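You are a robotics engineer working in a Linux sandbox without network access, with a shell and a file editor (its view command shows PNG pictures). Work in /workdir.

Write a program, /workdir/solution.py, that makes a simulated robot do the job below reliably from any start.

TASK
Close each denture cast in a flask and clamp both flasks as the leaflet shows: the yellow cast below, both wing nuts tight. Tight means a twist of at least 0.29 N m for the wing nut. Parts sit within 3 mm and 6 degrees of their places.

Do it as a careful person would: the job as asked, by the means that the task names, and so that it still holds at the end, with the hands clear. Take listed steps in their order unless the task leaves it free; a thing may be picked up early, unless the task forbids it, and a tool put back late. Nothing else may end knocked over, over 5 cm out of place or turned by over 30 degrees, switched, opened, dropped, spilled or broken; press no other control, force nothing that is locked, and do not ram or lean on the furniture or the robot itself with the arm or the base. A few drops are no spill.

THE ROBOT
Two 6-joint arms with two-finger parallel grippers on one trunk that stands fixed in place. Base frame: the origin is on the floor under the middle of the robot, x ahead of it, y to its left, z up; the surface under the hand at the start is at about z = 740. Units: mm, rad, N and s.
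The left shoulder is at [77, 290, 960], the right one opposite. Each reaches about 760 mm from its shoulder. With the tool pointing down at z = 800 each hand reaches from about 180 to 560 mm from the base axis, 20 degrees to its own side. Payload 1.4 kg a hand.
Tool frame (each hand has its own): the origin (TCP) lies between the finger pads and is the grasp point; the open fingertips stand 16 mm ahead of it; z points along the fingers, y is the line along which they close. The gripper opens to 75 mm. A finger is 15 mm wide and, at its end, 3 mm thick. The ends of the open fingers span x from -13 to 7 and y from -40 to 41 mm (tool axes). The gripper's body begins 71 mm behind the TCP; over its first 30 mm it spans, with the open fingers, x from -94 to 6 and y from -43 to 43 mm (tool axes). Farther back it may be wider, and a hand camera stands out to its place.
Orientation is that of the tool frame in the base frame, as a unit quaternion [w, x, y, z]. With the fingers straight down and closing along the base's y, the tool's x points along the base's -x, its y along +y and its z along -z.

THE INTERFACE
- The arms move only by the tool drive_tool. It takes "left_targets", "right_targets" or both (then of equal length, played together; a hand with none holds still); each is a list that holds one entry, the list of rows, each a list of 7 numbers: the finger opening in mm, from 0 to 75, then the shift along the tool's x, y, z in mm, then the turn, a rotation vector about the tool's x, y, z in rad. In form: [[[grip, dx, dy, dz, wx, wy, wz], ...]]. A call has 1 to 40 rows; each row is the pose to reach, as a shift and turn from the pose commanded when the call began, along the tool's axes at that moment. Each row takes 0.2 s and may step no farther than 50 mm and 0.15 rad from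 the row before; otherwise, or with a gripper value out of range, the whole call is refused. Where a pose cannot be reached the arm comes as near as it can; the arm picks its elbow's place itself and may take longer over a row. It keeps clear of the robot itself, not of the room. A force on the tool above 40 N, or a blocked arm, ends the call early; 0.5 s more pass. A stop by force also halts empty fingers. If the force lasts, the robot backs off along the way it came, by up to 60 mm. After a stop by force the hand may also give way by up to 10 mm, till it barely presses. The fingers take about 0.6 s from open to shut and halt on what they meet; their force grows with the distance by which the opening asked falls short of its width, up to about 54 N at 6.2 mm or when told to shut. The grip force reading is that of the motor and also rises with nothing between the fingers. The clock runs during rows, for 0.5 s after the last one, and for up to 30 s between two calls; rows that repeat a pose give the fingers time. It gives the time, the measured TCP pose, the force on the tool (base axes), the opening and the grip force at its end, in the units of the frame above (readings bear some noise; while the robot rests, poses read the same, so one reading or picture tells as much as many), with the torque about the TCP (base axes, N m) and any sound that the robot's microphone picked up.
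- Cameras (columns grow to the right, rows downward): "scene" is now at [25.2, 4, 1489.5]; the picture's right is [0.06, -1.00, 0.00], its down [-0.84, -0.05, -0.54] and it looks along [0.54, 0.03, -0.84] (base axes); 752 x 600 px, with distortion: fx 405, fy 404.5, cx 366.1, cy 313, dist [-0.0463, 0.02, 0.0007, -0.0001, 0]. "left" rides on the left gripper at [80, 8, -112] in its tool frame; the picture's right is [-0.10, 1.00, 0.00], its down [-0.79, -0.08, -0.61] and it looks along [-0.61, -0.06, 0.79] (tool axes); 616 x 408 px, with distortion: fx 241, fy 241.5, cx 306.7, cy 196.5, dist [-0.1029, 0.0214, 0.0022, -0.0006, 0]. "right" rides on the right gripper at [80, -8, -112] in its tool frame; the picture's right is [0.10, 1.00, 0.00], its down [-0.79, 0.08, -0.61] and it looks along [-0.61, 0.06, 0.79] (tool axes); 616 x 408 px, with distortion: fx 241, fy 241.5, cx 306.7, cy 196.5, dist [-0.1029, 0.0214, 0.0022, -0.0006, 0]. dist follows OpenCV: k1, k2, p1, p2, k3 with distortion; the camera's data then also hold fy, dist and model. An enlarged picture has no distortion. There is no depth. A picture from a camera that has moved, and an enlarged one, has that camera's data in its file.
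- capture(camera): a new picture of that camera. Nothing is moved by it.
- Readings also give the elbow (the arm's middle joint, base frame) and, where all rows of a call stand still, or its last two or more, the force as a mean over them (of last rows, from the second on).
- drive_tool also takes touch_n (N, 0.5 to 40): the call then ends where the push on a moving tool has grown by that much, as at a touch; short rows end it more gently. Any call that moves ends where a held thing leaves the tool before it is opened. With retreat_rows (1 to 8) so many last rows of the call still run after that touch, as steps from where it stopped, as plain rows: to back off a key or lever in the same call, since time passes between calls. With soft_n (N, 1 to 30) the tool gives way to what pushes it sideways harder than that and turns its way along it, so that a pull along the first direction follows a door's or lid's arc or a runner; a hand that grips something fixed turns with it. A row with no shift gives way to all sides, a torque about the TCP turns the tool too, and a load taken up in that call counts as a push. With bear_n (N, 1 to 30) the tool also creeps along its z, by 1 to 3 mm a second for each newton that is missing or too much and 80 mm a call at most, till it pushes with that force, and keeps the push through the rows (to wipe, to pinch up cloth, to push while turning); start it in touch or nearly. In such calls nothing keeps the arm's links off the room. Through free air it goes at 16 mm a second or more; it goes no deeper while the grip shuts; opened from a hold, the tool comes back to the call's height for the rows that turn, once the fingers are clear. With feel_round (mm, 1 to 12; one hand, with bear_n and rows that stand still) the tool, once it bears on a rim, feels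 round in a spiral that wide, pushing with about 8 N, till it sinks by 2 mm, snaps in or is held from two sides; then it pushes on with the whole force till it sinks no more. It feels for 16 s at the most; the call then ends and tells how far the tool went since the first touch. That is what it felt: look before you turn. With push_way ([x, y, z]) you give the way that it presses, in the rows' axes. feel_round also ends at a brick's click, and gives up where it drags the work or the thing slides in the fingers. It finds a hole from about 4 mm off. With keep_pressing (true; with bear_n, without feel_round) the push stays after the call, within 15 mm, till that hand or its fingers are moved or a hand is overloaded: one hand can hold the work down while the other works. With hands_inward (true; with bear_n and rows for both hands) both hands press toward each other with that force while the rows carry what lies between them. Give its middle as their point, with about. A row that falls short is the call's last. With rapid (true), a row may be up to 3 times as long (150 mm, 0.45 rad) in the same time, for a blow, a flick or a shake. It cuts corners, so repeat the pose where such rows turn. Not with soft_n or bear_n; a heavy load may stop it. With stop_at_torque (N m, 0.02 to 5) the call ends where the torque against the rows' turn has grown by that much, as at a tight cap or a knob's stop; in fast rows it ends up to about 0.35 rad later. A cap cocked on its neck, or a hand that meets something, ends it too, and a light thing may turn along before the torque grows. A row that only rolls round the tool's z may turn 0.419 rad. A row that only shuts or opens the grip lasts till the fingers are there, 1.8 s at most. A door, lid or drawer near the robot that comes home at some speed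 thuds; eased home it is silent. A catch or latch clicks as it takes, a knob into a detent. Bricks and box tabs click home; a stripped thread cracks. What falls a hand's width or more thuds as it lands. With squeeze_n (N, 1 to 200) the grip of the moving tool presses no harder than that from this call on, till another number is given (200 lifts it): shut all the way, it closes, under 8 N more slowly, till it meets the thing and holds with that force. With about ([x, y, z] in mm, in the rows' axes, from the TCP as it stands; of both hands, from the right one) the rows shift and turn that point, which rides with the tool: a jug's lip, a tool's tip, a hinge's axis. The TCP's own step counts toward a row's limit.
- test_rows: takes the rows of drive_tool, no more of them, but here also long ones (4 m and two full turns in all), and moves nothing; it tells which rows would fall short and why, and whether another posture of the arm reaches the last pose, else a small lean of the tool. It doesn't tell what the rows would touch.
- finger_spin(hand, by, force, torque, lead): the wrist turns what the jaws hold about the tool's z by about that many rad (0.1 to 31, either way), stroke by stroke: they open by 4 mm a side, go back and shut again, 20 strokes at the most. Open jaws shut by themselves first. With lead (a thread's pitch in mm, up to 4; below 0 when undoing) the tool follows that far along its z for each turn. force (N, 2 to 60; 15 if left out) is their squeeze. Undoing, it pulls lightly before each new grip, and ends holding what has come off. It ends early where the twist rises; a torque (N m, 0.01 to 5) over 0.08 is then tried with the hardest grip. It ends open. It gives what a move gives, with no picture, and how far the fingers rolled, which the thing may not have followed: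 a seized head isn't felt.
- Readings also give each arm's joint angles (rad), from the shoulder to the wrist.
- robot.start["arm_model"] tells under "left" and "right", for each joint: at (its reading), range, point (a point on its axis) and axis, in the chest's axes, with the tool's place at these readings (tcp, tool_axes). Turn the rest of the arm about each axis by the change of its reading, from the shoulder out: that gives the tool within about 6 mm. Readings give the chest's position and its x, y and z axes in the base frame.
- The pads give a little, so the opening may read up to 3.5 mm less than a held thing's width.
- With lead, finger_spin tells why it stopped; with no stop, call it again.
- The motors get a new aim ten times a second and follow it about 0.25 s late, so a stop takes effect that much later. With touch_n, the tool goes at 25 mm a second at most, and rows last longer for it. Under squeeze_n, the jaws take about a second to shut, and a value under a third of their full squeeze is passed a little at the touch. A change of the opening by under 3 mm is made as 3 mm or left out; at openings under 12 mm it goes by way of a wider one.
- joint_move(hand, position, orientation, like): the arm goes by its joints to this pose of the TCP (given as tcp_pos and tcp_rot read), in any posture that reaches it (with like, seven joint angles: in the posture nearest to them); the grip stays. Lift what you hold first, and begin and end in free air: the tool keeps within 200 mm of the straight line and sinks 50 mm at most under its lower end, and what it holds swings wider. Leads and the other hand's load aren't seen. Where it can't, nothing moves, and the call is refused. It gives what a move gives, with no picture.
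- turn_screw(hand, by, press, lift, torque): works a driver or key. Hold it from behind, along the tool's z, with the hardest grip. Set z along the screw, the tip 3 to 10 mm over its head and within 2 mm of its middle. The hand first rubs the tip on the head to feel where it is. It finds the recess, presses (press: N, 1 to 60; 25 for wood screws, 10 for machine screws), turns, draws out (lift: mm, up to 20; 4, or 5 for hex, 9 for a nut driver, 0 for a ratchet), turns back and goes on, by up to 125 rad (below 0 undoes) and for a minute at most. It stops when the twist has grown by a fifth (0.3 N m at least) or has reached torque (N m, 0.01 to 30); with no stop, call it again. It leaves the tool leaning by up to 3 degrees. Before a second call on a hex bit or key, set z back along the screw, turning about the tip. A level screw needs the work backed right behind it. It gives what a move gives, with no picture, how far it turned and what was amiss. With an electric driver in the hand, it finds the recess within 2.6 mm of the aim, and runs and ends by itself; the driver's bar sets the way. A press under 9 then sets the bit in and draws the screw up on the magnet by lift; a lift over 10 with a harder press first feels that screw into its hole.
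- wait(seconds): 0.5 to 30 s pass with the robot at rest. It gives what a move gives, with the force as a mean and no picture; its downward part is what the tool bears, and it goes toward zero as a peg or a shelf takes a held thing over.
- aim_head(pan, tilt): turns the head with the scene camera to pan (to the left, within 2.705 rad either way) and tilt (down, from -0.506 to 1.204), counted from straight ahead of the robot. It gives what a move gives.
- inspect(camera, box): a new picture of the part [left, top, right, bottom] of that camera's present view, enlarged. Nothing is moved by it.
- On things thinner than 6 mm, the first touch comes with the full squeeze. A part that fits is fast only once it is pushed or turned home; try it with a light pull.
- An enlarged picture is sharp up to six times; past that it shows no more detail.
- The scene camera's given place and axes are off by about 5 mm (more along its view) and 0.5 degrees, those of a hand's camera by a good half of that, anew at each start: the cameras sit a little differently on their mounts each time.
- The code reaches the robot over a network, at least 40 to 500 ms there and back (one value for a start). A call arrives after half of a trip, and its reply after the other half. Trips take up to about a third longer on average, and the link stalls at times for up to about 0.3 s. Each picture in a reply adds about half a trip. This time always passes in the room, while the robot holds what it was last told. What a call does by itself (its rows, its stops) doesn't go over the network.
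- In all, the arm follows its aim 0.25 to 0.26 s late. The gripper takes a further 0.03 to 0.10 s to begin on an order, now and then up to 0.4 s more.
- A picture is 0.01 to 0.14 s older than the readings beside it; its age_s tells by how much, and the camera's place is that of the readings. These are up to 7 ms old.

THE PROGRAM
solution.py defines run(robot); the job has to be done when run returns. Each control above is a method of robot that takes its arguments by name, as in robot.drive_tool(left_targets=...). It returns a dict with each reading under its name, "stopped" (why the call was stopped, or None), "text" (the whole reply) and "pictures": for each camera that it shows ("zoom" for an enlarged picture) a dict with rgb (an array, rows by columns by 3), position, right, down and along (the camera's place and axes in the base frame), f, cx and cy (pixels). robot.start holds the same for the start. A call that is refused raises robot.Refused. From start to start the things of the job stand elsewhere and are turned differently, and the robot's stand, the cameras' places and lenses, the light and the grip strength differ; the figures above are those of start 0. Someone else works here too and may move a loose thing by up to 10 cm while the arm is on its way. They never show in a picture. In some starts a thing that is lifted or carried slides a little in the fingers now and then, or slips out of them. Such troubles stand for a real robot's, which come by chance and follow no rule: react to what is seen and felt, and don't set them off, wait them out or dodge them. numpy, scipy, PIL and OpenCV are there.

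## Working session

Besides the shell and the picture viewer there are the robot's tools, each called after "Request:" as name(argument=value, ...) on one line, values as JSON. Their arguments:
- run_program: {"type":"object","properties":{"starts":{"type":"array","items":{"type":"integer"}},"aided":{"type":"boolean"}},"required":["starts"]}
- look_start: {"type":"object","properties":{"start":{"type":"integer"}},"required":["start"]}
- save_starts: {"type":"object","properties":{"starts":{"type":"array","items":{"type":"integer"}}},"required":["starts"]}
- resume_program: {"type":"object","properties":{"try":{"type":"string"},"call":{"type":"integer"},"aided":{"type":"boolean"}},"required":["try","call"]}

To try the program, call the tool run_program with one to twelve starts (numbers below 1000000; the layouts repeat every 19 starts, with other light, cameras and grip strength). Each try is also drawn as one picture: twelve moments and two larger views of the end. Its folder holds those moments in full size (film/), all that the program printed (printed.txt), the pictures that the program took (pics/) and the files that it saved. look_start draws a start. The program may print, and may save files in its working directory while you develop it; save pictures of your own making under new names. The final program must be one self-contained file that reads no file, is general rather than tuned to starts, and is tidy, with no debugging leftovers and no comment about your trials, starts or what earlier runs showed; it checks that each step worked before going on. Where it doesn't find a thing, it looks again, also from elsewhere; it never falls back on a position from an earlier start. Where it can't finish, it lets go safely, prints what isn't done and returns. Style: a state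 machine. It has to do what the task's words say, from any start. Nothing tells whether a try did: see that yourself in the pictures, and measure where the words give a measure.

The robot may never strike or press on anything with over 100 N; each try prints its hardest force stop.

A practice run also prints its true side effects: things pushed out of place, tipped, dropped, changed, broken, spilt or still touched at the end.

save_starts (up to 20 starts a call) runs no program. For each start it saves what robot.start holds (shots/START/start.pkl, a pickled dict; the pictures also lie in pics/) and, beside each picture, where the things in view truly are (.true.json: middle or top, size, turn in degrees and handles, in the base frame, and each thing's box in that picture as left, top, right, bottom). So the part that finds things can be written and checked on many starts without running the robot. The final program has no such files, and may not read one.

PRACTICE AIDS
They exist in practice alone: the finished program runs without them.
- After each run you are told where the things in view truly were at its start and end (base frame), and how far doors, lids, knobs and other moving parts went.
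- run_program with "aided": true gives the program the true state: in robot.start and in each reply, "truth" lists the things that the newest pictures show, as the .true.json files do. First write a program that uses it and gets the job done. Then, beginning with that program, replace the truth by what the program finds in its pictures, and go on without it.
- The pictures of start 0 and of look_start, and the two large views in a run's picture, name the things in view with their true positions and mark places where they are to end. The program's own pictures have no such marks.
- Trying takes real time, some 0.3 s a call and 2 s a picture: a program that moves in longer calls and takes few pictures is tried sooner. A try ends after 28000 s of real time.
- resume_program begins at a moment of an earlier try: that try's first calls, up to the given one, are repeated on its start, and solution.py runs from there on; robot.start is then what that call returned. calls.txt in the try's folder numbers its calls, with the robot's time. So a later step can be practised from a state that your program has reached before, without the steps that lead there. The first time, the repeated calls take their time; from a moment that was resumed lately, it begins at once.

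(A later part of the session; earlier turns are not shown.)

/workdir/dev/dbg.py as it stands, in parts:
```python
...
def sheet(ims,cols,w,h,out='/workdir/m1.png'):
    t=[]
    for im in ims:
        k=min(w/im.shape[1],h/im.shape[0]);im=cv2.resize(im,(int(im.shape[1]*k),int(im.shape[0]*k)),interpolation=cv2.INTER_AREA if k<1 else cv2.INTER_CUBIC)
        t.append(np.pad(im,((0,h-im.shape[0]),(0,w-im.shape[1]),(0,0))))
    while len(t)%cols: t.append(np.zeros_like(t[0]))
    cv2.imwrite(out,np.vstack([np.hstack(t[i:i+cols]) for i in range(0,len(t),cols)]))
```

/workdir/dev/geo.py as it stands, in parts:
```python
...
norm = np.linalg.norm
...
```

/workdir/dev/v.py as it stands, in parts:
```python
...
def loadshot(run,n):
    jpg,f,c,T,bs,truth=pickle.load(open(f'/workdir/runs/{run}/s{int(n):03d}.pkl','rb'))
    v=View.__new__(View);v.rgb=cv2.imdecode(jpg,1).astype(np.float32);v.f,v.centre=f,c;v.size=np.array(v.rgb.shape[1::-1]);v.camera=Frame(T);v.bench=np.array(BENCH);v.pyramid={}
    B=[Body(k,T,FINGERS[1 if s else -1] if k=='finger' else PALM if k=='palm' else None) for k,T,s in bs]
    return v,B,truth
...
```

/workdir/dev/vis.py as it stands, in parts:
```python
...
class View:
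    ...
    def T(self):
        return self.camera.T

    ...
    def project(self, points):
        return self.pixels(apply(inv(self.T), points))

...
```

```bash
cd /workdir/dev; cat act.py job.py; cat ed.py v.py
```

```text
from plan import *
# ---------------------------------------------------------------- what the hands do

SQUEEZE = {'yellow cast': 25, 'blue cast': 25, 'spring': 25}


def weighing(*spread):
    return np.sqrt(information(spread))


class Hands:
    """The arms' skills.  Each raises Trouble if its check fails."""

    def __init__(self, robot):
        self.bench, self.drive = Bench(), Drive(robot)
        self.eyes, self.arms = Eyes(robot, self.bench), self.drive.arms

    def other(self, arm):
        return self.arms[arm is self.arms[0]]

    def travel(self, arm, goal, short=0.0):
        """Goes round what is in the way to a posture or tool pose, or stops that far short of it."""
        goal = arm.joints(goal) if goal.ndim == 2 else goal
        if leeway(goal) < -0.03:
            raise Trouble('a pose is out of reach')
        other = self.other(arm)
        cloud = np.vstack([self.bench.cloud(), hand_points(other, other.tool(), other.opening)])
        doubt = math.sqrt(np.trace(arm.camera(goal)[1][:3, :3]))
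        stops = [arm.q, *way_to(arm, goal, cloud, 15 + doubt)]
        end = arm.tool(goal)[:3, 3]
        while short and len(stops) > 1 and norm(arm.tool(stops[-1])[:3, 3] - end) < short:
            step = stops[-2] - stops[-1]
            stops[-1:] = [stops[-1] + 0.03 * unit(step)] if norm(step) > 0.03 else []
        legs = [swing(arm, a, b) for a, b in zip(stops, stops[1:])]
        if legs:
            self.drive.follow({arm: np.vstack([np.vstack([leg, leg[-1]]) for leg in legs])[:-1]})

    def park(self, *arms):
        for arm in arms:
            if norm(arm.q - PARKED[arm.side]) > 0.2:
                self.travel(arm, PARKED[arm.side])

    def slide(self, arm, T, stride=12.0, free=True):
        self.drive.follow({arm: straight(arm, T, stride)}, free)

    def rise(self, arm, height):
        self.slide(arm, shift(z=height) @ arm.tool(), free=False)

    def settle(self, arm, T, weights, tries=3):
        for _ in range(tries):
            tool = arm.tool()
            step = correction(arm.motion(tool[:3, 3]), gap(T, tool), weights)
            if not step.any():
                break
            self.drive.follow({arm: (arm.q + step)[None]})

    def let_go(self, arm, opening):
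        """Opens the hand without strain in the arm; returns what it held."""
        part, arm.held, arm.load_sag = arm.held, None, np.zeros(6)
        part.move(arm.tool() @ arm.hold)
        self.drive.relax([arm])
        self.drive.grip([arm], min(opening, 75.0))
        return part

    def approach(self, arm, part, grasp):
        """Brings the open fingers round a part."""
        eyes = self.eyes
        clearance = part.cloud[:, 2].max() + 9 - apply(part.T @ grasp.T, (0, 0, 16))[2]
        self.slide(arm, shift(z=clearance) @ part.T @ grasp.T)
        if not eyes.look_at(arm, [part], around_hand(arm, part)):
            eyes.look_around(arm, part)
            raise Trouble(f'the {part.kind} is not where it was')
        self.settle(arm, shift(z=clearance) @ part.T @ grasp.T, weighing(1.5, 1.5, 5, 3, 3, 2))
        self.slide(arm, part.T @ grasp.T, 8)
        self.settle(arm, part.T @ grasp.T, weighing(1.2, 1.2, 1.2, 3, 3, 2), 2)
        miss = gap(inv(part.T @ grasp.T) @ arm.tool(), np.eye(4))
        log('at grasp', deg(miss))  #DBG
        if norm(miss[:3]) > 6:
            self.rise(arm, 45)
            raise Trouble(f'the fingers did not get round the {part.kind}')
        return miss

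    def take(self, move):
        arm, part, grasp = move.arm, move.part, move.grasp
        self.park(self.other(arm))
        arm.grip, planned = grasp.opening, part.T
        cloud = self.bench.cloud()
        above = [arm.joints(shift(z=z) @ part.T @ grasp.T) for z in (75, 60, 45)]
        self.travel(arm, next((q for q in above if leeway(q) > 0.02 and travel_room(arm, q, cloud) > 12), above[-1]))
        self.eyes.look_around(arm, part)
        if part not in self.bench.loose or norm(gap(part.T, planned) * (1, 1, 1, 60, 60, 60)) > 12:
            raise Trouble(f'the {part.kind} has been moved')
        miss = self.approach(arm, part, grasp)
        self.drive.grip([arm], 0.0, SQUEEZE.get(part.kind, 200))
        log('gripped', part.kind, arm.opening, 'of', grasp.width, 'force', DBG['reply'][arm.name + '_finger_force'])  #DBG
        self.bench.loose.remove(part)
        arm.held, arm.hold = part, inv(grasp.T @ nudged(np.eye(4), miss * (1, 0, 1, 0, 1, 0)))
        low = arm.tool()
        if -5 < arm.opening - grasp.width < 4:
            self.rise(arm, 28)
            if self.eyes.feel_out(arm, self.eyes.enlarged(arm.name, self.eyes.hand(arm), around_hand(arm, part))):
                return
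            self.slide(arm, low, free=False)
        self.put_back(arm, grasp.opening)
        raise Trouble(f'the {part.kind} is not well in the hand')

    def put_back(self, arm, opening):
        """Lets go of a part that stands on something, and looks where it is."""
        part = self.let_go(arm, opening)
        if part.T[2, 3] < TABLE + 10:
            part.move(levelled(part.T))
        self.bench.loose.append(part)
        self.rise(arm, 45)
        self.eyes.look_around(arm, part)

    def set_down(self, move):
        arm = move.arm
        self.travel(arm, shift(z=28) @ move.goal @ inv(arm.hold))
        self.eyes.look_around(arm)
        self.settle(arm, shift(z=28) @ move.goal @ inv(arm.hold), weighing(3, 3, 8, 2, 2, 4), 2)
        self.slide(arm, shift(z=-4) @ move.goal @ inv(arm.hold), 8, free=False)
        self.put_back(arm, move.grasp.opening)

    def sight(self, arm, target):
        """Finds the held part's pose against the clamp and what is on it."""
        part, eyes = arm.held, self.eyes
        corners = part.shape.hull.corners
        points = np.vstack([apply(arm.tool() @ arm.hold, corners), apply(target, block(-35, 35, -35, 35, -25, 0)),
                            apply(shift(z=-20) @ target, corners)])
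        view = eyes.look_at(arm, self.bench.stack, points)
        if not view or not eyes.feel_out(arm, view):
            raise Trouble(f'the {part.kind} or its seat does not show')
        return arm.tool() @ arm.hold

    def miss_of(self, part, T, target):
        """The step from a part's pose to the nearest pose that is as good as the target."""
        miss = gap(target, T)
        if part.kind in ('spring', 'nut'):
            miss = gap(target @ pose(rot_z(yaw_of(T) - yaw_of(target))), T)
        return miss

    def line_up(self, arm, entry, hover):
        """Steers the held part to where lowering the upper arm alone takes it to the entry."""
        part = arm.held
        tolerance = 0.8 if part.kind in ('bottom', 'yellow cast', 'blue cast') else 0.5
        weights = weighing(tolerance, tolerance, 2.5, *[1.3 if part.shape.radius > 30 else 2.5] * 2,
                           60 * tolerance / part.shape.radius)
        for _ in range(8):
            T = self.sight(arm, entry)
            J = arm.motion(T[:3, 3])
            arc = J[:, 1] / J[2, 1]
            along_arc = np.eye(6) - np.outer(arc * (1, 1, 0, 1, 1, 1), np.eye(6)[2])
            miss = self.miss_of(part, T, entry) + hover * arc
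            step = correction(J, miss, weights @ along_arc)
            log('line up', deg(along_arc @ miss), 'step', step * 1000)  #DBG
            if not step.any():
                break
            self.drive.follow({arm: (arm.q + step)[None]})

    def lower(self, arm, entry, seat, push):
        """Lowers the held part through its entry to its seat, and leans on it."""
        T = arm.tool() @ arm.hold
        arc = np.eye(6)[1] * (entry[2, 3] - 1.5 - T[2, 3]) / arm.motion(T[:3, 3])[2, 1]
        path = [arm.q + arc / 2, arm.q + arc, arm.q + arc]
        inside, depth = arm.tool(path[-1]), entry[2, 3] - seat[2, 3]
        if depth > 8:
            path += [arm.joints(shift(z=-depth * share) @ inside) for share in eased(depth, 7)]
        else:
            path += [arm.q + arc * (1 + depth / (T[2, 3] - entry[2, 3] + 1.5))]
        aims = arm.aims(np.array(path))
        aims[2] = aims[1]
        aims = np.where(abs(np.array(path) - arm.q) < 1e-5, arm.aim, aims)
        pressed = aims[-1] + arm.strain(-push * UP, seat[:3, 3])
        self.drive.send({arm: [*aims, pressed, pressed]})

    def put_on(self, move):
        """Seats the held part on the clamp."""
        arm, part, seat = move.arm, move.part, move.goal
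        entry = shift(z=STEPS[len(self.bench.clamp.riders)][2]) @ seat
        self.travel(arm, shift(z=13) @ entry @ inv(arm.hold), 90)
        self.eyes.look_around(arm)
        self.travel(arm, shift(z=13) @ entry @ inv(arm.hold))
        for _ in range(4):
            self.line_up(arm, entry, 6)
            self.lower(arm, entry, seat, 2)
            log('lowered', deg(self.miss_of(part, arm.tool() @ arm.hold, seat)), arm.force)  #DBG
            miss = self.miss_of(part, self.sight(arm, seat), seat)
            log('seen   ', deg(miss), truth_near(part.middle))  #DBG
            if near_seat(part, miss * (1, 1, 1, 0.7, 0.7, 1)):
                return
            self.slide(arm, shift(z=entry[2, 3] + 9 - part.T[2, 3]) @ arm.tool(), free=False)
        raise Trouble(f'the {part.kind} does not go on')

    def leave(self, move):
        """Lets go of the part on the clamp, and checks how it sits."""
        arm, seat, bench = move.arm, move.goal, self.bench
        part = self.let_go(arm, move.grasp.width + RELEASE + 2)
        bench.loose.append(part)
        self.rise(arm, max(25, STEPS[len(bench.clamp.riders)][2] - 15))
        view = self.eyes.look_at(arm, bench.stack, np.vstack([part.cloud, part.cloud - 25 * UP, part.T[:3, 3] + block(-40, 40, -40, 40, 0, 0)]))
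        if not view or not self.eyes.judge(view, part):
            raise Trouble(f'the {part.kind} does not show on the clamp')
        miss = self.miss_of(part, part.T, seat)
        log('SITS', part.kind, deg(miss), part.T[:3, 3], truth_near(part.middle))  #DBG
        if not near_seat(part, miss):
            raise Trouble(f'the {part.kind} sits badly')
        part.move(levelled(part.T, seat[2, 3]))
        bench.loose.remove(part)
        bench.clamp.riders.append(part)

    def rake(self, rake):
        """Draws a part nearer."""
        arm, part = rake.arm, rake.part
        self.park(self.other(arm))
        arm.grip, planned = rake.opening, part.T
        self.travel(arm, shift(z=45) @ rake.start())
        self.eyes.look_around(arm, part)
        if part not in self.bench.loose or norm(gap(part.T, planned) * (1, 1, 1, 60, 60, 60)) > 20:
            raise Trouble(f'the {part.kind} has been moved')
        self.slide(arm, shift(z=20) @ rake.start())
        self.settle(arm, shift(z=20) @ rake.start(), weighing(3, 3, 5, 4, 4, 4))
        self.slide(arm, rake.start(), 8)
        self.settle(arm, rake.start(), weighing(3, 3, 1.5, 4, 4, 4))
        self.slide(arm, shift(*-(rake.length + 8) * rake.way) @ rake.start(), free=False)
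        self.slide(arm, shift(*10 * rake.way + 45 * UP) @ arm.tool(), free=False)
        part.move(shift(*-rake.length * rake.way) @ part.T)

    def pull(self, drag):
        """Pulls the clamp to where the hands reach its top."""
        bench, drive = self.bench, self.drive
        for arm in self.arms:
            arm.grip = 50.0
            self.travel(arm, drag.grips(bench.clamp.T)[arm] @ shift(z=-55))
            if not self.eyes.look_around(arm, None):
                raise Trouble('the clamp does not show')
        grips = drag.grips(bench.clamp.T)
        drive.follow({arm: straight(arm, grips[arm]) for arm in self.arms})
        for arm in self.arms:
            self.settle(arm, grips[arm], weighing(3, 3, 4, 4, 4, 4))
        drive.grip(self.arms, 0.0, 20)
        log('posts', [arm.opening for arm in self.arms])  #DBG
        held = all(5 < arm.opening < 13 for arm in self.arms)
        if held:
            start, aim = bench.clamp.T, drag.goal
            for _ in range(3):
                step = gap(aim, start)
                poses = [nudged(start, share * step) for share in eased(norm(step[:3]) + 70 * abs(step[5]), 10)]
                drive.follow({arm: np.array([arm.joints(drag.grips(T)[arm]) for T in poses]) for arm in self.arms}, False)
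                low, high = (arm.tool()[:3, 3] for arm in sorted(self.arms, key=drag.posts.get))
                bench.clamp.move(flat(*(low + high)[:2] / 2, math.atan2(*(high - low)[1::-1])))
                miss = gap(drag.goal, bench.clamp.T)
                log('dragged', deg(miss), [arm.force for arm in self.arms])  #DBG
                if norm(miss[:2]) < 6 and abs(miss[5]) < rad(5):
                    break
                start, aim = aim, nudged(aim, miss)
            drive.relax(self.arms)
        drive.grip(self.arms, 50.0)
        drive.follow({arm: straight(arm, arm.tool() @ shift(z=-50) , 20) for arm in self.arms}, False)
        if not held:
            raise Trouble('the hands did not get hold of the posts')


def near_seat(part, miss):
    if part.kind == 'spring':
        return norm(miss[:2]) < 5 and abs(miss[2]) < 7
    return norm(miss[:2]) < 2.6 and abs(miss[2]) < 2.6 and norm(miss[3:]) < rad(4)


def around_hand(arm, part):
    """Points that frame a part and the fingertips."""
    return np.vstack([part.cloud[::5], apply(arm.tool(), block(-22, 22, -25, 25, 5, 25))])
from act import *
# ---------------------------------------------------------------- the job

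MOST_STATES = 260


class Job:
    """The state machine: each state does its work and returns the next state, or None at the end."""

    def __init__(self, robot):
        self.hands = Hands(robot)
        self.bench, self.eyes, self.arms = self.hands.bench, self.hands.eyes, self.hands.arms
        self.move, self.drag, self.troubles, self.pulls = None, None, 0, 0

    def run(self):
        state = self.begin
        state = resumed(self) or state  #DBG
        for _ in range(MOST_STATES):
            if not state:
                break
            if checkpoint(self, state): break  #DBG
            try:
                state = state()
            except (Trouble, Stopped) as trouble:
                log('TROUBLE', repr(trouble))  #DBG
                self.troubles += 1
                state = self.recover if self.troubles < 6 else None

    def begin(self):
        for arm in self.arms:
            self.eyes.calibrate(arm)
        self.hands.drive.follow({arm: swing(arm, arm.q, PARKED[arm.side]) for arm in self.arms})
        return self.survey

    def survey(self):
        self.hands.park(*self.arms)
        for turn in (0, -0.3, 0.3):
            self.eyes.survey(turn)
            if not self.bench.missing():
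                break
        return self.choose

    def choose(self):
        bench = self.bench
        if len(bench.clamp.riders) == len(STEPS):
            return None
        log('clamp', bench.clamp.T[:2, 3], math.degrees(yaw_of(bench.clamp.T)), 'reach', post_reach(bench.clamp.T))  #DBG
        if not bench.clamp.riders and self.pulls < 3 and post_reach(bench.clamp.T) > 398 + 8 * self.pulls:
            self.drag = plan_drag(bench, self.arms)
            if not self.drag.blockers:
                return self.pull
            self.move = clearing_move(bench, self.arms, self.drag)
        else:
            self.move = next_move(bench, self.arms)
        m = self.move  #DBG
        log('MOVE', m and (m.part.kind, m.arm.name, round(m.cost, 1), 'p', round(math.degrees(m.grasp.pitch)), m.part.T[:2, 3].round(), m.to_seat or m.goal[:2, 3].round()))  #DBG
        if not self.move:
            kind = STEPS[len(bench.clamp.riders)][0]
            self.move = next((plan_rake(bench, self.arms, part) for part in bench.loose if part.kind == kind), None)
            log('RAKE', self.move and (self.move.way, self.move.pitch, self.move.length))  #DBG
            return self.rake if self.move else None
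        return self.take

    def rake(self):
        self.hands.rake(self.move)
        return self.survey

    def pull(self):
        self.hands.pull(self.drag)
        self.pulls += 1
        return self.survey

    def take(self):
        self.hands.take(self.move)
        return self.put_on if self.move.to_seat else self.set_down

    def set_down(self):
        self.hands.set_down(self.move)
        return self.survey if self.bench.missing() else self.choose

    def put_on(self):
        self.hands.put_on(self.move)
        return self.leave

    def leave(self):
        self.hands.leave(self.move)
        return self.choose

    def recover(self):
        if any(arm.held for arm in self.arms):
            return None
        return self.survey if self.bench.missing() else self.choose


def run(robot):
    robot = Proxy(robot)  #DBG
    if config().get('resume'):  #DBG
        job = Job.__new__(Job); job.eyes = Eyes.__new__(Eyes); job.eyes.robot = robot  #DBG
        return job.run()  #DBG
    Job(robot).run()


class Proxy:  #DBG
    def __init__(s, r): s.r = r; s.start = r.start; s.Refused = r.Refused; s.config = config()  #DBG
    def __getattr__(s, n):  #DBG
        def call(**k):  #DBG
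            overtime()  #DBG
            r = getattr(s.r, n)(**k); DBG['calls'] = DBG.get('calls', 0) + 1  #DBG
            t = r.get('truth'); DBG['time'] = r.get('time', DBG.get('time'))  #DBG
            if t is not None: DBG['truth'] = t['things'] if isinstance(t, dict) else t  #DBG
            if r.get('stopped'): log('STOPPED', r['text'][:400])  #DBG
            return r  #DBG
        return call  #DBG
def overtime():  #DBG
    import time  #DBG
    if time.time() - DBG.setdefault('t0', time.time()) > config().get('cap', 3000): log('OVERTIME'); raise SystemExit('overtime')  #DBG
def config():  #DBG
    return DBG.setdefault('config', CONFIG)  #DBG
def pickler():  #DBG
    import pickle  #DBG
    class P(pickle.Pickler):  #DBG
        def persistent_id(s, o):  #DBG
            if isinstance(o, Proxy): return ('robot', 0)  #DBG
            if isinstance(o, type) and globals().get(o.__name__) is o and o.__module__ == Job.__module__: return ('class', o.__name__)  #DBG
            if isinstance(o, Shape): return ('shape', [k for k in SHAPES if SHAPES[k] is o][0])  #DBG
    return P  #DBG
def checkpoint(job, state):  #DBG
    log('STATE', state.__name__, 'robot time', DBG.get('time'))  #DBG
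    with open(f'ck{DBG.get("calls", 0)}_{state.__name__}.pkl', 'wb') as f:  #DBG
        free = job.bench.free  #DBG
        job.bench.free = free if free is None else np.minimum(free, 255).astype(np.uint8)  #DBG
        for lens in job.eyes.lenses.values(): lens['rgb'] = np.zeros(lens['rgb'].shape[:2] + (0,))  #DBG
        pickler()(f).dump((job.__dict__, state.__name__, DBG.get('calls', 0)))  #DBG
    return config().get('until') and config()['until'](job, state.__name__)  #DBG
def resumed(job):  #DBG
    import pickle  #DBG
    if not config().get('resume'): return None  #DBG
    robot = job.eyes.robot  #DBG
    class U(pickle.Unpickler):  #DBG
        def persistent_load(s, p): return robot if p[0] == 'robot' else globals()[p[1]] if p[0] == 'class' else SHAPES[p[1]]  #DBG
    d, name, DBG['calls'] = U(open(config()['resume'], 'rb')).load()  #DBG
    job.__dict__.update(d); job.troubles = 0; config().get('fix', lambda j: 0)(job)  #DBG
    return getattr(job, config().get('state', name))  #DBG
def sub(f,a,b,n=1):
    s=open(f).read(); assert a in s,(f,a); open(f,'w').write(s.replace(a,b) if n==0 else s.replace(a,b,n))
def between(f,a,b,new):
    s=open(f).read(); i=s.index(a); j=s.index(b,i+1) if b else len(s); open(f,'w').write(s[:i]+new+s[j:])
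# v.py run n1 n2 ... : overlay shots
from room import *
from dbg import draw,sheet
import pickle,sys
def loadshot(run,n):
    jpg,f,c,T,bs,truth=pickle.load(open(f'/workdir/runs/{run}/s{int(n):03d}.pkl','rb'))
    v=View.__new__(View);v.rgb=cv2.imdecode(jpg,1).astype(np.float32);v.f,v.centre=f,c;v.size=np.array(v.rgb.shape[1::-1]);v.camera=Frame(T);v.bench=np.array(BENCH);v.pyramid={}
    B=[Body(k,T,FINGERS[1 if s else -1] if k=='finger' else PALM if k=='palm' else None) for k,T,s in bs]
    return v,B,truth
if __name__=='__main__':
    run=sys.argv[1];ims=[]
    for n in sys.argv[2:]:
        raw=n.endswith('r');v,B,_=loadshot(run,n.rstrip('r'))
        im=draw(v,[] if raw else [b for b in B if b.kind!='palm'],2,False,B);cv2.putText(im,n,(5,40),0,1.5,(255,0,0),3);ims.append(im)
    k=len(ims);cols=1 if k==1 else 2 if k<=4 else 3
    sheet(ims,cols,*((1100,800) if k==1 else (640,460) if k<=4 else (460,340)))
```

```bash
cd /workdir; tail -n 70 runs/020_start7/log.txt | cut -c1-200; cat dev/t23.py; cat dev/dbg.py
```

```text
 163 c516   locate l w3 f902 share 0.31 seen 87 [-2.6 -4.1 -1.0  0.0 -0.0  0.0]
 163 c516   locate l w9 f902 share 0.32 seen 87 [-2.3 -3.7 -1.8 -0.1 -0.0  0.1]
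 163 c516   shot 26 at
 164 c517   locate l w1 f241 share 0.66 seen 83 [-0.0  0.1 -0.0 -0.0 -0.0 -0.0]
 164 c517   shot 27 around
 164 c517 TROUBLE Trouble('the nut is not where it was')
 164 c517 STATE recover robot time 1085.6
 164 c517 STATE choose robot time 1085.6
 164 c517 clamp [368.3  17.0] -87.05 reach 399.04
 165 c517 MOVE ('nut', 'left', np.float64(1.0), 'p', 0, array([485.0, 159.0]), True)
 165 c517 STATE take robot time 1085.6
 167 c518   f l n4 [ 2.8  4.9 -2.4 -2.6  2.0  1.5] mm [ 1.2  1.3 -1.7] None [ 2.3 -1.2  0.1]
 168 c519   locate l w1 f241 share 0.74 seen 85 [-0.0 -0.0 -0.0 -0.0 -0.0  0.0]
 168 c519   shot 28 around
 171 c520   f l n7 [ 2.0 -1.4  6.6 -5.3 -3.4 -5.9] mm [-0.7  0.6 -0.8] None [-1.0  0.2 -0.6]
 171 c521   locate l w1 f911 share 0.37 seen 88 [ 0.0 -0.2 -0.0 -0.0 -0.0  0.0]
 172 c521   locate l w3 f911 share 0.33 seen 87 [-2.4 -4.1 -1.0 -0.0 -0.0  0.0]
 172 c521   locate l w9 f911 share 0.34 seen 87 [-2.2 -4.0 -1.2 -0.1  0.0  0.1]
 172 c521   shot 29 at
 173 c522   locate l w1 f241 share 0.68 seen 83 [ 0.0  0.0  0.0 -0.0 -0.0  0.0]
 173 c522   shot 30 around
 173 c522 TROUBLE Trouble('the nut is not where it was')
 173 c522 STATE recover robot time 1093.8
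 173 c522 STATE choose robot time 1093.8
 173 c522 clamp [368.3  17.0] -87.05 reach 399.04
 173 c522 MOVE ('nut', 'left', np.float64(1.0), 'p', 0, array([485.0, 159.0]), True)
 173 c522 STATE take robot time 1093.8
 176 c523   f l n4 [  1.8   6.4 -11.5   7.2   1.7  -0.5] mm [ 1.1  0.9 -0.1] None [ 0.8 -0.5 -0.1]
 177 c524   locate l w1 f241 share 0.76 seen 84 [-0.0  0.0 -0.0  0.0 -0.0 -0.0]
 177 c524   shot 31 around
 179 c525   f l n7 [ 2.3 -5.0  5.1  2.9 -0.4  0.4] mm [-1.1  1.3  1.1] None [-1.1  0.4  0.5]
 180 c526   locate l w1 f894 share 0.35 seen 87 [ 0.0 -0.3 -0.1 -0.0 -0.0  0.0]
 180 c526   locate l w3 f894 share 0.31 seen 87 [-2.6 -4.3 -1.0 -0.0 -0.0  0.0]
 180 c526   locate l w9 f894 share 0.33 seen 87 [-2.4 -4.1 -1.4 -0.1 -0.1  0.1]
 180 c526   shot 32 at
 181 c527   locate l w1 f241 share 0.65 seen 83 [ 0.0 -0.1  0.0 -0.0 -0.0  0.0]
 181 c527   shot 33 around
 181 c527 TROUBLE Trouble('the nut is not where it was')
 181 c527 STATE recover robot time 1101.8
 181 c527 STATE choose robot time 1101.8
 181 c527 clamp [368.3  17.0] -87.05 reach 399.04
 182 c527 MOVE ('nut', 'left', np.float64(1.0), 'p', 0, array([485.0, 159.0]), True)
 182 c527 STATE take robot time 1101.8
 184 c528   f l n4 [ 1.6 -3.6 10.7 -4.8  1.6  0.8] mm [-1.2  1.3 -1.1] None [ 0.6 -0.3  0.7]
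 185 c529   locate l w1 f241 share 0.73 seen 83 [ 0.0  0.0  0.0 -0.0 -0.0  0.0]
 185 c529   shot 34 around
 187 c530   f l n7 [ 1.0  0.1 -3.4  1.0 -1.9  0.3] mm [ 0.9 -0.1  0.8] None [ 0.8 -0.4  0.7]
 188 c531   locate l w1 f894 share 0.37 seen 84 [-0.3  0.5 -0.0 -0.0 -0.0  0.0]
 188 c531   locate l w3 f894 share 0.33 seen 87 [-2.8 -3.5 -0.9  0.0 -0.0  0.0]
 188 c531   locate l w9 f894 share 0.34 seen 87 [-2.6 -3.3 -1.5 -0.0 -0.0  0.1]
 188 c531   shot 35 at
 189 c532   locate l w1 f241 share 0.64 seen 83 [-0.1  0.2  0.0 -0.0  0.0  0.0]
 189 c532   shot 36 around
 189 c532 TROUBLE Trouble('the nut is not where it was')
 189 c532 STATE recover robot time 1109.6
 189 c532 STATE choose robot time 1109.6
 189 c532 clamp [368.3  17.0] -87.05 reach 399.04
 190 c532 MOVE ('nut', 'left', np.float64(1.0), 'p', 0, array([485.0, 159.0]), True)
 190 c532 STATE take robot time 1109.6
 192 c533   f l n4 [ 1.3  2.2  0.1 -5.7  1.8 -3.9] mm [ 1.1  0.7 -1.2] None [ 3.7 -0.5  0.1]
 193 c534   locate l w1 f241 share 0.80 seen 84 [-0.1 -0.0  0.0 -0.0  0.0  0.0]
 193 c534   shot 37 around
 196 c535   f l n7 [ 2.1 -5.5  9.8 -6.5 -1.9  2.1] mm [-0.4  0.7  0.2] None [-1.8 -0.1 -0.5]
 197 c536   locate l w1 f902 share 0.38 seen 85 [ 0.5 -0.5 -0.1 -0.0 -0.0  0.0]
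 197 c536   locate l w3 f902 share 0.34 seen 87 [-2.0 -4.5 -1.0 -0.0  0.0  0.0]
 197 c536   locate l w9 f902 share 0.35 seen 87 [-1.9 -4.3 -1.2 -0.1 -0.0  0.1]
 197 c536   shot 38 at
 198 c537   locate l w1 f241 share 0.70 seen 83 [ 0.2 -0.1  0.0 -0.0 -0.0 -0.0]
 198 c537   shot 39 around
 198 c537 TROUBLE Trouble('the nut is not where it was')
from v import *
import json,re
P0=dict(c0y=-30.2,c1x=20.3,c1y=-22.6,c2x=32.9,c2y=12.9,c3x=25.3,c3y=27.7,h1=8.,ins=1.6,h2=14.,ax=25.2,ay=25.1,ab=47.,gw=6.6,gh=6.1,gz=14.8,te=1.571,pt=1.39,pz=19.4,tz=22.6,th=3.55,
 t0=.15,t1=.43,t2=.63,t3=.84,t4=1.03,t5=1.23,t6=1.43,l0=4.5,l1=3.8,l2=4.,l3=3.5,l5=4.5,w0=2.8,w2=3.5,w3=4.,w5=5.1,fz=23.,fh=3.55)
def make(p):
    C=mirrored([(0,p['c0y']),(p['c1x'],p['c1y']),(p['c2x'],p['c2y']),(p['c3x'],p['c3y'])])
    def arch(t):
        along = unit(np.array([p['ax'] * math.cos(t), p['ab'] * math.sin(t), 0]))
        return np.array([p['ax'] * math.sin(t), p['ay'] - p['ab'] * math.cos(t), 0]), along, np.cross(UP, along)
    shape = solid(Shape(), [outline(C, 0), outline(C, p['h1']),outline(C, p['h1'],-p['ins']),outline(C, p['h2'],-p['ins'])], YELLOW)
    section = circle(1, 0, n=10)
    gum = [point + np.outer(p['gw'] * section[:, 0], across) + np.outer(p['gz'] + p['gh'] * section[:, 1], UP)
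           for point, _, across in map(arch, np.linspace(-p['te'], p['te'], 15))]
    solid(shape, gum, GUM, smooth=range(2, 15))
    palate = np.array([arch(t)[0][:2] for t in np.linspace(-p['pt'], p['pt'], 7)])
    solid(shape, [level(palate, 12), level(palate, p['pz'])], GUM)
    teeth = [(p['t0'], p['l0'], p['w0']), (p['t1'], p['l1'], p['w0']), (p['t2'], p['l2'], p['w2']), (p['t3'], p['l3'], p['w3']), (p['t4'], p['l3'], p['w3']), (p['t5'], p['l5'], p['w5']),(p['t6'], p['l5'], p['w5'])]
    for k,(t, length, width) in enumerate(teeth):
        z,h=(p['fz'],p['fh']) if k<3 else (p['tz'],p['th'])
        for point, along, across in (arch(t), arch(-t)):
            frame = pose(np.column_stack([length * along, width * across, h * UP]), point + z * UP)
            crown = [apply(frame, circle(r, z, n=8)) for r, z in ((0.85, -0.7), (1.04, 0), (0.9, 0.6), (0.5, 1))]
            solid(shape, crown, TOOTH, smooth=range(9))
    return shape
V=[]
for run,ns in (('016_start7',[(20,'t'),(19,'t'),(21,'h'),(24,'h')]),('018_start7',[(1,'t'),(2,'t'),(3,'h'),(6,'h'),(30,'s'),(79,'t'),(80,'t'),(81,'h'),(96,'h'),(98,'s')])):
    for n,mode in ns:
        v,B,_=loadshot(run,n);c=min([b for b in B if 'cast' in b.kind],key=lambda b:norm(b.middle-v.T[:3,3]))
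        if run[:3]=='016': c.move(c.T@shift(0,-1.6,0))
        else: c.move(c.T@shift(0,.8,0))
        if mode=='t': pr=(levelled(c.T) if 0 else flat(c.T[0,3],c.T[1,3],yaw_of(c.T)),information((5,5,.8,.25,.25,5)))
        elif mode=='s':
            bo=min([b for b in B if b.kind=='bottom'],key=lambda b:norm(b.T[:3,3]-c.T[:3,3]));refine([(v,bo)],{bo:(bo.T,information((2,2,2,.1,.1,2)))},B,(3,2));pr=(bo.T@shift(z=6),information((.3,.3,.3,.1,.1,.5)));c.move(pr[0])
        else: pr=(c.T,information((5,5,5,3,3,3)))
        V.append((v,B,c,pr,mode,n))
p=dict(P0);keys=list(p);sig=np.array([.03 if k in('te','pt') or re.match(r't\d',k) else 1.5 for k in keys])
for it,reach in enumerate((6,6,5,4,4,3,3,3)):
    sh=make(p).finish();E0=sh.edges
    D=np.stack([(np.array(make({**p,k:p[k]+s*.05}).edges,float)-E0)/.05 for k,s in zip(keys,sig)],-1)
    n=len(keys);H=np.zeros((n+6*len(V),)*2);g=np.zeros(len(H));H[:n,:n]=np.eye(n);g[:n]=[(p[k]-P0[k])/s for k,s in zip(keys,sig)];sup=[]
    for i,(v,B,c,pr,mode,_) in enumerate(V):
        s2=make(p);s2.colours=[BLUE if (x==YELLOW and 'blue' in c.kind) else x for x in s2.colours];c.shape=s2.finish()
        e=Edges(v,c,B,1500);sup.append(e.support());e.find(reach);miss,sl=e.slopes([c]);J=sl[c]
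        oe,at=c.shape.on_edge[e.index],c.shape.at[e.index][:,None,None]
        dP=D[oe,0]*(1-at)+D[oe,1]*at
        K=np.einsum('na,ab,nbk->nk',J[:,:3],c.T[:3,:3],dP)
        w=.3*e.quality*e.weights/(1+(miss/(reach/3))**2);A=np.hstack([K,J]);ix=np.r_[0:n,n+6*i:n+6*i+6]
        H[np.ix_(ix,ix)]+=A.T@(w[:,None]*A);g[ix]+=A.T@(w*miss);s=slice(n+6*i,n+6*i+6);H[s,s]+=pr[1];g[s]+=pr[1]@gap(c.T,pr[0])
    st=-np.linalg.solve(H,g)
    for k,s,d in zip(keys,sig,st): p[k]+=s*d
    for i,(v,B,c,*_) in enumerate(V): c.move(nudged(c.T,st[n+6*i:n+6*i+6]))
    print(np.round(np.array(sup)*100),round(np.mean(sup),3))
print({k:round(float(x),2) for k,x in p.items()})
for v,B,c,pr,mode,n in V:
    a=deg(gap(c.T,pr[0]));T=c.T;refine([(v,c)],{c:(T,information((3,3,3,3,3,3)))},B,(4,3,2));print(n,mode,a,deg(gap(c.T,T)))
sheet([draw(v,[c],3,True,B) for v,B,c,pr,m,n in V if n in(2,81,98,30)],2,640,520)
from vis import *
import pickle
def load(run):
    D={}
    for d in pickle.load(open(f'/workdir/runs/{run}/data.pkl','rb')):
        d['rgb']=cv2.imread(f'/workdir/runs/{run}/{d["name"]}.png')[:,:,::-1].copy(); D[d['name']]=d
    return D
def draw(view,bodies,s=2,crop=True,others=None):
    im=cv2.resize(view.rgb[:,:,::-1].astype(np.uint8),None,fx=s,fy=s,interpolation=cv2.INTER_CUBIC); al=[]
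    for b in bodies:
        e=Edges(view,b,others or bodies,2000)
        if len(e)<3: continue
        e.find(3); al.append(e.pixels())
        for p,q,o in zip(e.pixels(),e.quality,e.offset):
            cv2.circle(im,tuple((((p+.5)*s-.5)*8).astype(int).tolist()),10,(0,255,0) if q>.3 and abs(o)<1.2 else (0,0,255),-1,cv2.LINE_AA,3)
    if crop and al:
        al=np.vstack(al)*s;a=np.maximum(al.min(0)-30,0).astype(int);b=(al.max(0)+30).astype(int);im=im[a[1]:b[1],a[0]:b[0]]
    return im
def sheet(ims,cols,w,h,out='/workdir/m1.png'):
    t=[]
    for im in ims:
        k=min(w/im.shape[1],h/im.shape[0]);im=cv2.resize(im,(int(im.shape[1]*k),int(im.shape[0]*k)),interpolation=cv2.INTER_AREA if k<1 else cv2.INTER_CUBIC)
        t.append(np.pad(im,((0,h-im.shape[0]),(0,w-im.shape[1]),(0,0))))
    while len(t)%cols: t.append(np.zeros_like(t[0]))
    cv2.imwrite(out,np.vstack([np.hstack(t[i:i+cols]) for i in range(0,len(t),cols)]))
```

```bash
cd /workdir/dev; export OMP_NUM_THREADS=1; python3 v.py 020_start7 38r 38
```

```text
(no output)
```

View /workdir/m1.png

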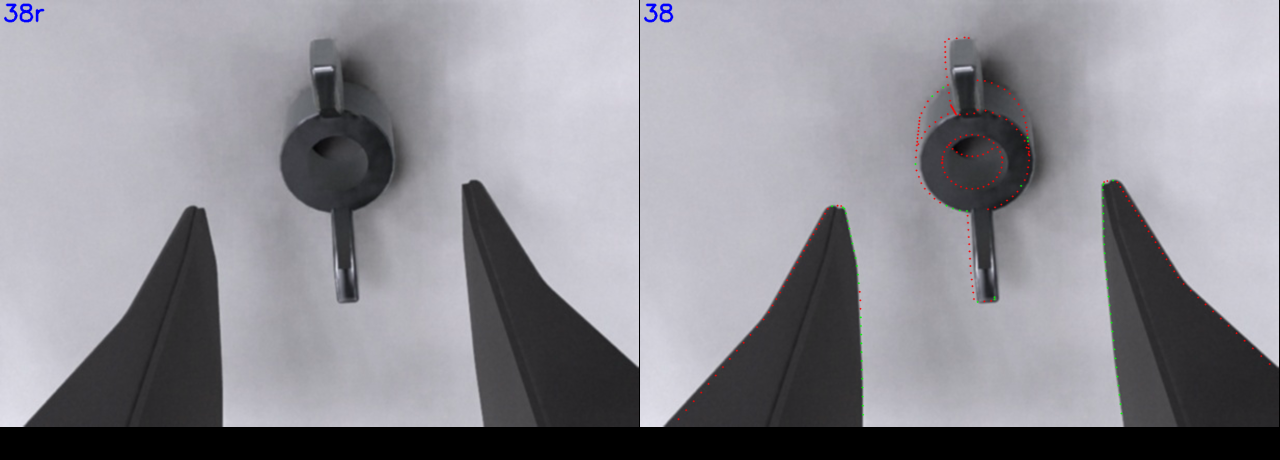

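```bash
cd /workdir/dev; export OMP_NUM_THREADS=1; grep -n "shot\|MOVE\|STATE take\|STATE set" ../runs/020_start7/log.txt | head -40 | cut -c1-120
cat > t24.py <<'E'
from v import *
import sys
kind=sys.argv[1];ims=[]
for a in sys.argv[2:]:
    run,n=a.split(':');v,B,_=loadshot(run,n)
    c=min([b for b in B if b.kind==kind],key=lambda b:norm(b.middle-v.T[:3,3]))
    p=v.project(c.cloud);lo=np.maximum(p.min(0)-12,0).astype(int);hi=(p.max(0)+12).astype(int)
    im=v.rgb[lo[1]:hi[1],lo[0]:hi[0],::-1].astype(np.uint8).copy()
    ims.append(im)
sheet(ims,4,320,320)
E
```

```text
3:   0 c449 MOVE None
8:   7 c451   shot 1 around
20:  29 c464   shot 2 survey
21:  29 c464   shot 3 survey
22:  29 c464   shot 4 survey
26:  29 c464 MOVE ('yoke', 'right', np.float64(1.6), 'p', 20, array([ 520.0, -325.0]), True)
27:  29 c464 STATE take robot time 968.1
30:  34 c466   shot 5 around
33:  37 c468   shot 6 at
39:  45 c472   shot 7 held
43:  58 c475   shot 8 around
46:  67 c477   shot 9 at
48:  67 c477   shot 10 held
52:  71 c479   shot 11 at
54:  71 c479   shot 12 held
58:  82 c481   shot 13 at
60:  82 c481   shot 14 held
65:  94 c485   shot 15 at
67:  94 c485   shot 16 judge
71:  95 c485 MOVE ('nut', 'left', np.float64(9.0), 'p', 55, array([705.0,  95.0]), array([480.0, 160.0]))
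72:  95 c485 STATE take robot time 1014.1
76: 108 c489   shot 17 around
79: 112 c491   shot 18 at
87: 122 c497   shot 19 held
88: 122 c497 STATE set_down robot time 1046.5
91: 130 c499   shot 20 around
97: 142 c506   shot 21 around
100: 143 c506 MOVE ('nut', 'left', np.float64(0.9), 'p', 0, array([485.0, 159.0]), True)
101: 143 c506 STATE take robot time 1064.3
104: 151 c509   shot 22 around
109: 155 c511   shot 23 at
111: 156 c512   shot 24 around
116: 157 c512 MOVE ('nut', 'left', np.float64(0.9), 'p', 0, array([485.0, 159.0]), True)
117: 157 c512 STATE take robot time 1077.8
120: 160 c514   shot 25 around
125: 163 c516   shot 26 at
127: 164 c517   shot 27 around
132: 165 c517 MOVE ('nut', 'left', np.float64(1.0), 'p', 0, array([485.0, 159.0]), True)
133: 165 c517 STATE take robot time 1085.6
136: 168 c519   shot 28 around
```

```bash
cd /workdir/dev; export OMP_NUM_THREADS=1; python3 t24.py nut 020_start7:17 020_start7:18 020_start7:19 020_start7:21 020_start7:22 020_start7:23 020_start7:38 020_start7:3; sed -n 76,100p ../runs/020_start7/log.txt | cut -c1-160
```

```text
 108 c489   shot 17 around
 111 c490   f l n9 [ 2.8 -8.6  2.3 -4.7 -2.0 -1.6] mm [2.2 0.9 5.5] None [ 0.7 -0.7  0.1]
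 112 c491   locate l w1 f726 share 0.73 seen 103 [ 0.7 -0.9 -0.6  0.1  0.0  0.0]
 112 c491   shot 18 at
 113 c492   f l n1 [-0.8  5.7 -9.8  2.7  0.6  1.6] mm [ 0.6 -0.7 -0.3] None [-5.7  1.8  0.0]
 115 c493   f l n6 [ 1.6  0.9  5.5  1.0  2.1 -6.1] mm [-1.1  2.3 -2.9] None [-0.5 -0.1  0.4]
 116 c494   f l n1 [ 0.5  3.4 -4.4  4.5 -2.5 -1.8] mm [-0.3  0.1 -1.3] None [-5.3  2.1  0.7]
 116 c494 at grasp [1.1 0.2 0.7 0.4 0.3 0.1]
 118 c495 gripped nut 46.5 of 47.4 force 51.4
 121 c496   f l n6 [  0.1  19.7 -17.3   3.5  -3.2  -1.5] mm [-0.1 -0.3 -6.7] nut [ 4.8 -2.1 -1.0]
 122 c497   held s1 share 0.74 seen 88 [-0.8  0.0  0.9 -0.1 -0.2  0.0]
 122 c497   shot 19 held
 122 c497 STATE set_down robot time 1046.5
 129 c498   f l n19 [ 1.2 -1.4  5.0 18.7  5.3  0.7] mm [-4.4  2.6 -4.0] nut [-0.4 -0.1 -0.1]
 130 c499   locate l w1 f241 share 0.69 seen 273 [-2.0  0.4  1.1 -0.1  0.1  0.0]
 130 c499   shot 20 around
 132 c500   f l n1 [ 0.2 11.4  3.9  3.6  0.8  1.0] mm [-3.9  1.3 -6.6] nut [-0.5 -0.5 -0.5]
 134 c501   f l n1 [ 0.8 -0.2 -0.2  7.1 -1.7 -0.1] mm [-1.1  0.4 -1.0] nut [-0.7 -0.7 -1.2]
 137 c502   f l n7 [  2.5  -0.8  -5.0 -10.4  -1.6   1.2] mm [ 4.1 -0.3  3.4] nut [ 0.6 -0.3  0.7]
 141 c505   f l n7 [ 4.2  5.0 -3.6 -3.0 -4.9  0.5] mm [ 1.4  0.7 -0.5] None [1.0 0.5 0.0]
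 142 c506   locate l w1 f241 share 0.79 seen 357 [-0.5 -0.2  0.5  0.0  0.0 -0.0]
 142 c506   shot 21 around
 142 c506 STATE choose robot time 1064.3
 142 c506 clamp [368.3  17.0] -87.05 reach 399.04
 143 c506 MOVE ('nut', 'left', np.float64(0.9), 'p', 0, array([485.0, 159.0]), True)
```

View /workdir/m1.png

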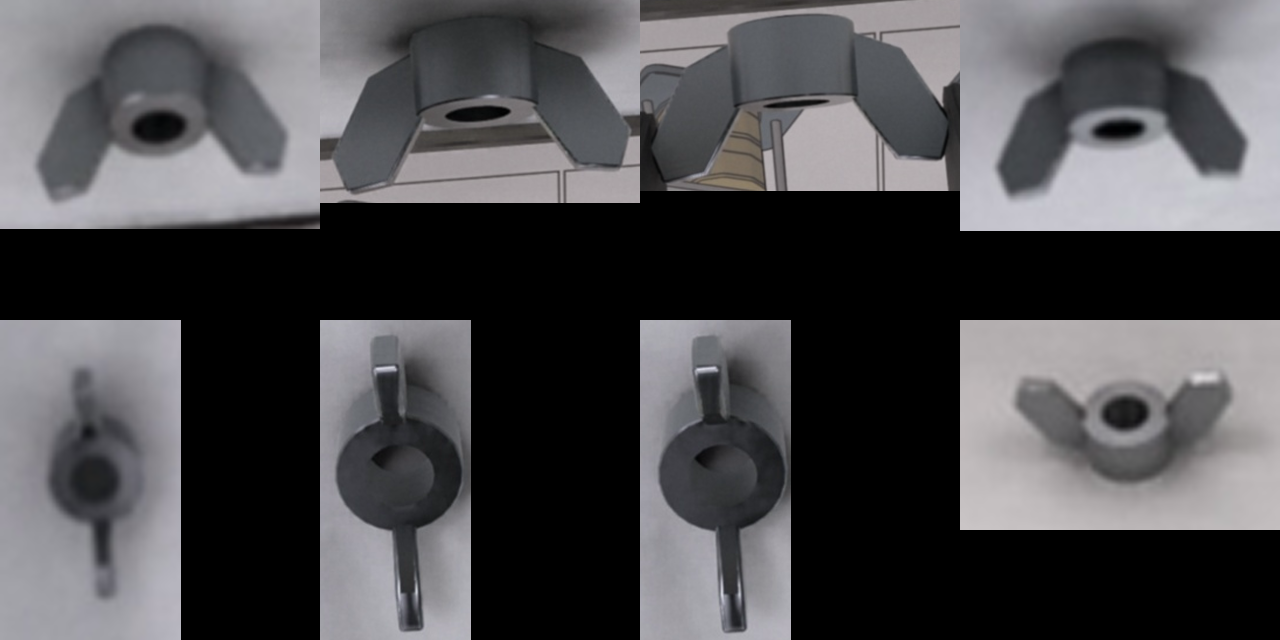

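```bash
cd /workdir/dev; export OMP_NUM_THREADS=1; for f in t8 t9 t10 t11 t12 t13 t17; do echo "== $f"; head -c 900 $f.py; done; ls ../runs/013_start19 | head -20
```

```text
== t8
from arm import *
from plot import *
import pickle
np.set_printoptions(linewidth=200,suppress=True,precision=1)
rows=[]
def G(im):
    g=np.log(im.astype(np.float32)[...,2]+20);return np.clip(128+150*(g-cv2.GaussianBlur(g,(0,0),6)),0,255).astype(np.uint8)
for s in(1,8):
    L=pickle.load(open('../runs/011_start%d/log.pkl'%s,'rb'))
    for j in sorted({l[0] for l in L}):
        X=[l for l in L if l[0]==j];g0=G(X[0][3]['rgb'])
        pts=cv2.goodFeaturesToTrack(g0[:300],40,.03,10);sh=[];pr=[]
        v0=View(X[0][3]);W=v0.on_level(pts[:,0],755)
        for _,b,q,p in X:
            p1,st,_=cv2.calcOpticalFlowPyrLK(g0,G(p['rgb']),pts,None,winSize=(25,25),maxLevel=3)
            sh.append(np.median((p1-pts)[:,0],0));pr.append(np.median(View(p).project(W)-pts[:,0],0))
        sh,pr=np.array(sh),np.array(pr);c=np.array([x[1]-X[0][1] for x in X])*1000;Q=np.array([x[2]-X[0][2] for x in X])*100== t9
from dbg import *
L=pickle.load(open('../runs/011_start1/log.pkl','rb'));X=[l for l in L if l[0]==2]
ims=[X[17][3]['rgb'][:,:,::-1]]
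for a,b in((17,18),(18,19),(19,20),(26,27),(32,33)): ims.append(np.clip(128+2*(X[a][3]['rgb'].astype(int)-X[b][3]['rgb']),0,255).astype(np.uint8))
sheet(ims,3,500,335)
== t10
from plot import *
import pickle,sys
rows=[]
for hold in(1,0):
  for s in(1,8):
    L=[l for l in pickle.load(open('../runs/012_start%d/log.pkl'%s,'rb')) if l[1]==hold]
    A=np.array([l[3] for l in L])*1000;M=np.array([l[4]-l[2] for l in L])*1000;c=[(l[0]=='left')+2*(i>=len(L)/2) for i,l in enumerate(L)]
    rows.append([plot(A[:,j],M[:,j],c,'hold %d J%d'%(hold,j+1),w=320,h=270) for j in range(6)])
grid(rows)
== t11
import time;t=time.time()
from lay import *
print(time.time()-t,{k:(len(v),sum(g.fit_to_place for g in v),len(SHAPES[k].cloud)) for k,v in GRASPS.items()})
for s in range(19):
    B=layout(s);arms=[Arm(n,start(s)) for n in('left','right')];out=[]
    for b in B:
        if b.kind=='clamp': continue
        cloud=np.vstack([o.cloud for o in B if o is not b and o.kind!='clamp']);best=[]
        for a in arms:
            for g in GRASPS[b.kind]:
                T=b.T@g.T;l=min(leeway(a.joints(shift(z=z)@T)) for z in(0,50))
                if l>0.03:
                    r=min(finger_room(T,g.opening,cloud)+3,hand_room(a.side,T,g.opening,cloud))
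                    if r>6: best.append((g.cost,round(math.degrees(g.pitch)),round(l,2),round(r),g.width))
        if len(best)<4: out.append((b.kind,b.T[:2,3].round().tolist(),round(math.degrees(yaw_of(b.T))),[x[1:] for x in sorted(best)]))
    prin== t12
from dbg import *
import glob
R=sorted(glob.glob('/workdir/runs/01[34]_start*'),key=lambda s:int(s.split('start')[1]))
ims=[]
for r in R[:1]:
    out,truth,qs,st=pickle.load(open(r+'/log.pkl','rb'))
    for p in out: print({k:(v if k!='rgb' else v.shape) for k,v in p.items()})
    ims=[p['rgb'][:,:,::-1] for p in out]
    print(type(truth), (truth if isinstance(truth,list) else truth['things'])[0])
sheet(ims,3,600,560)
== t13
from see import *
from dbg import *
from lay import body as tb,K
import glob,time,sys
R=sorted(glob.glob('/workdir/runs/01[34]_start*'),key=lambda s:int(s.split('start')[1]))
ALL=['clamp','bottom','bottom','ring','ring','lid','lid','yellow cast','blue cast','plate','yoke','spring','spring','nut','nut']
ims=[]
for r in R[int(sys.argv[1]):int(sys.argv[2])]:
    out,truth,qs,st=pickle.load(open(r+'/log.pkl','rb'))
    truth=[tb(t) for t in truth if t['name'] in K]
    c=Frame(stated_pose(out[0]));V=[View(p,c) for p in out[1:4]]
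    t=time.time();F=search(V,ALL,[]);tidy_up(V,F);fr,ob=chart(V,F);t=time.time()-t;D=[]
    bad=[];E=[]
    for b in truth:
        m=[f for f in F if f.kind==b.kind and norm(f.middle-b.middle)<25]
        if not m: bad.append(('miss',b.kind,b.middle[:2].round().tolist(),[(f.kind,round(s,2)) for s,f in search.fits if f and norm(f.middle-b.middle)<40]));continue
     == t17
from plan import *
import pickle,time,sys
C=pickle.load(open('cache.pkl','rb'))
import plan
W=plan.way_to;M=[18]
def w2(a,g,c,m=18.):
    M[0]=m;return W(a,g,c,m)
plan.way_to=way_to=w2
def trav(arm,T,b,*wo):
    q=T if T.shape==(6,) else arm.joints(T)
    try: w=way_to(arm,q,b.cloud(*wo));n=len(w) if M[0]>17 else f'X{M[0]:.0f}'
    except Trouble: n='X'
    arm.q=q;return str(n)
def do(m,b,arms):
    a=m.arm;s=''
    for o in arms:
        if o is not a and norm(o.q-PARKED[o.side])>.1: s+='p'+trav(o,PARKED[o.side],b)
    a.grip=a.opening=m.grasp.opening
    s+=trav(a,shift(z=45)@m.part.T@m.grasp.T,b)
    b.loose.remove(m.part);a.held=m.part;a.hold=inv(m.grasp.T);a.grip=0;a.opening=m.grasp.width
    up=STEPS[len(b.clamp.riders)][2]+15 if m.to_seat else 45
    s+=trav(a,shift(z=up)@m.goal@m.grasp.T,b)
    m.part.move(m.goal);(b.clamp.riders if m.to_seat else b.loose).append(m.part);a.held=calls.txt
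film
film.png
log.pkl
pics
printed.txt
solution.py
```

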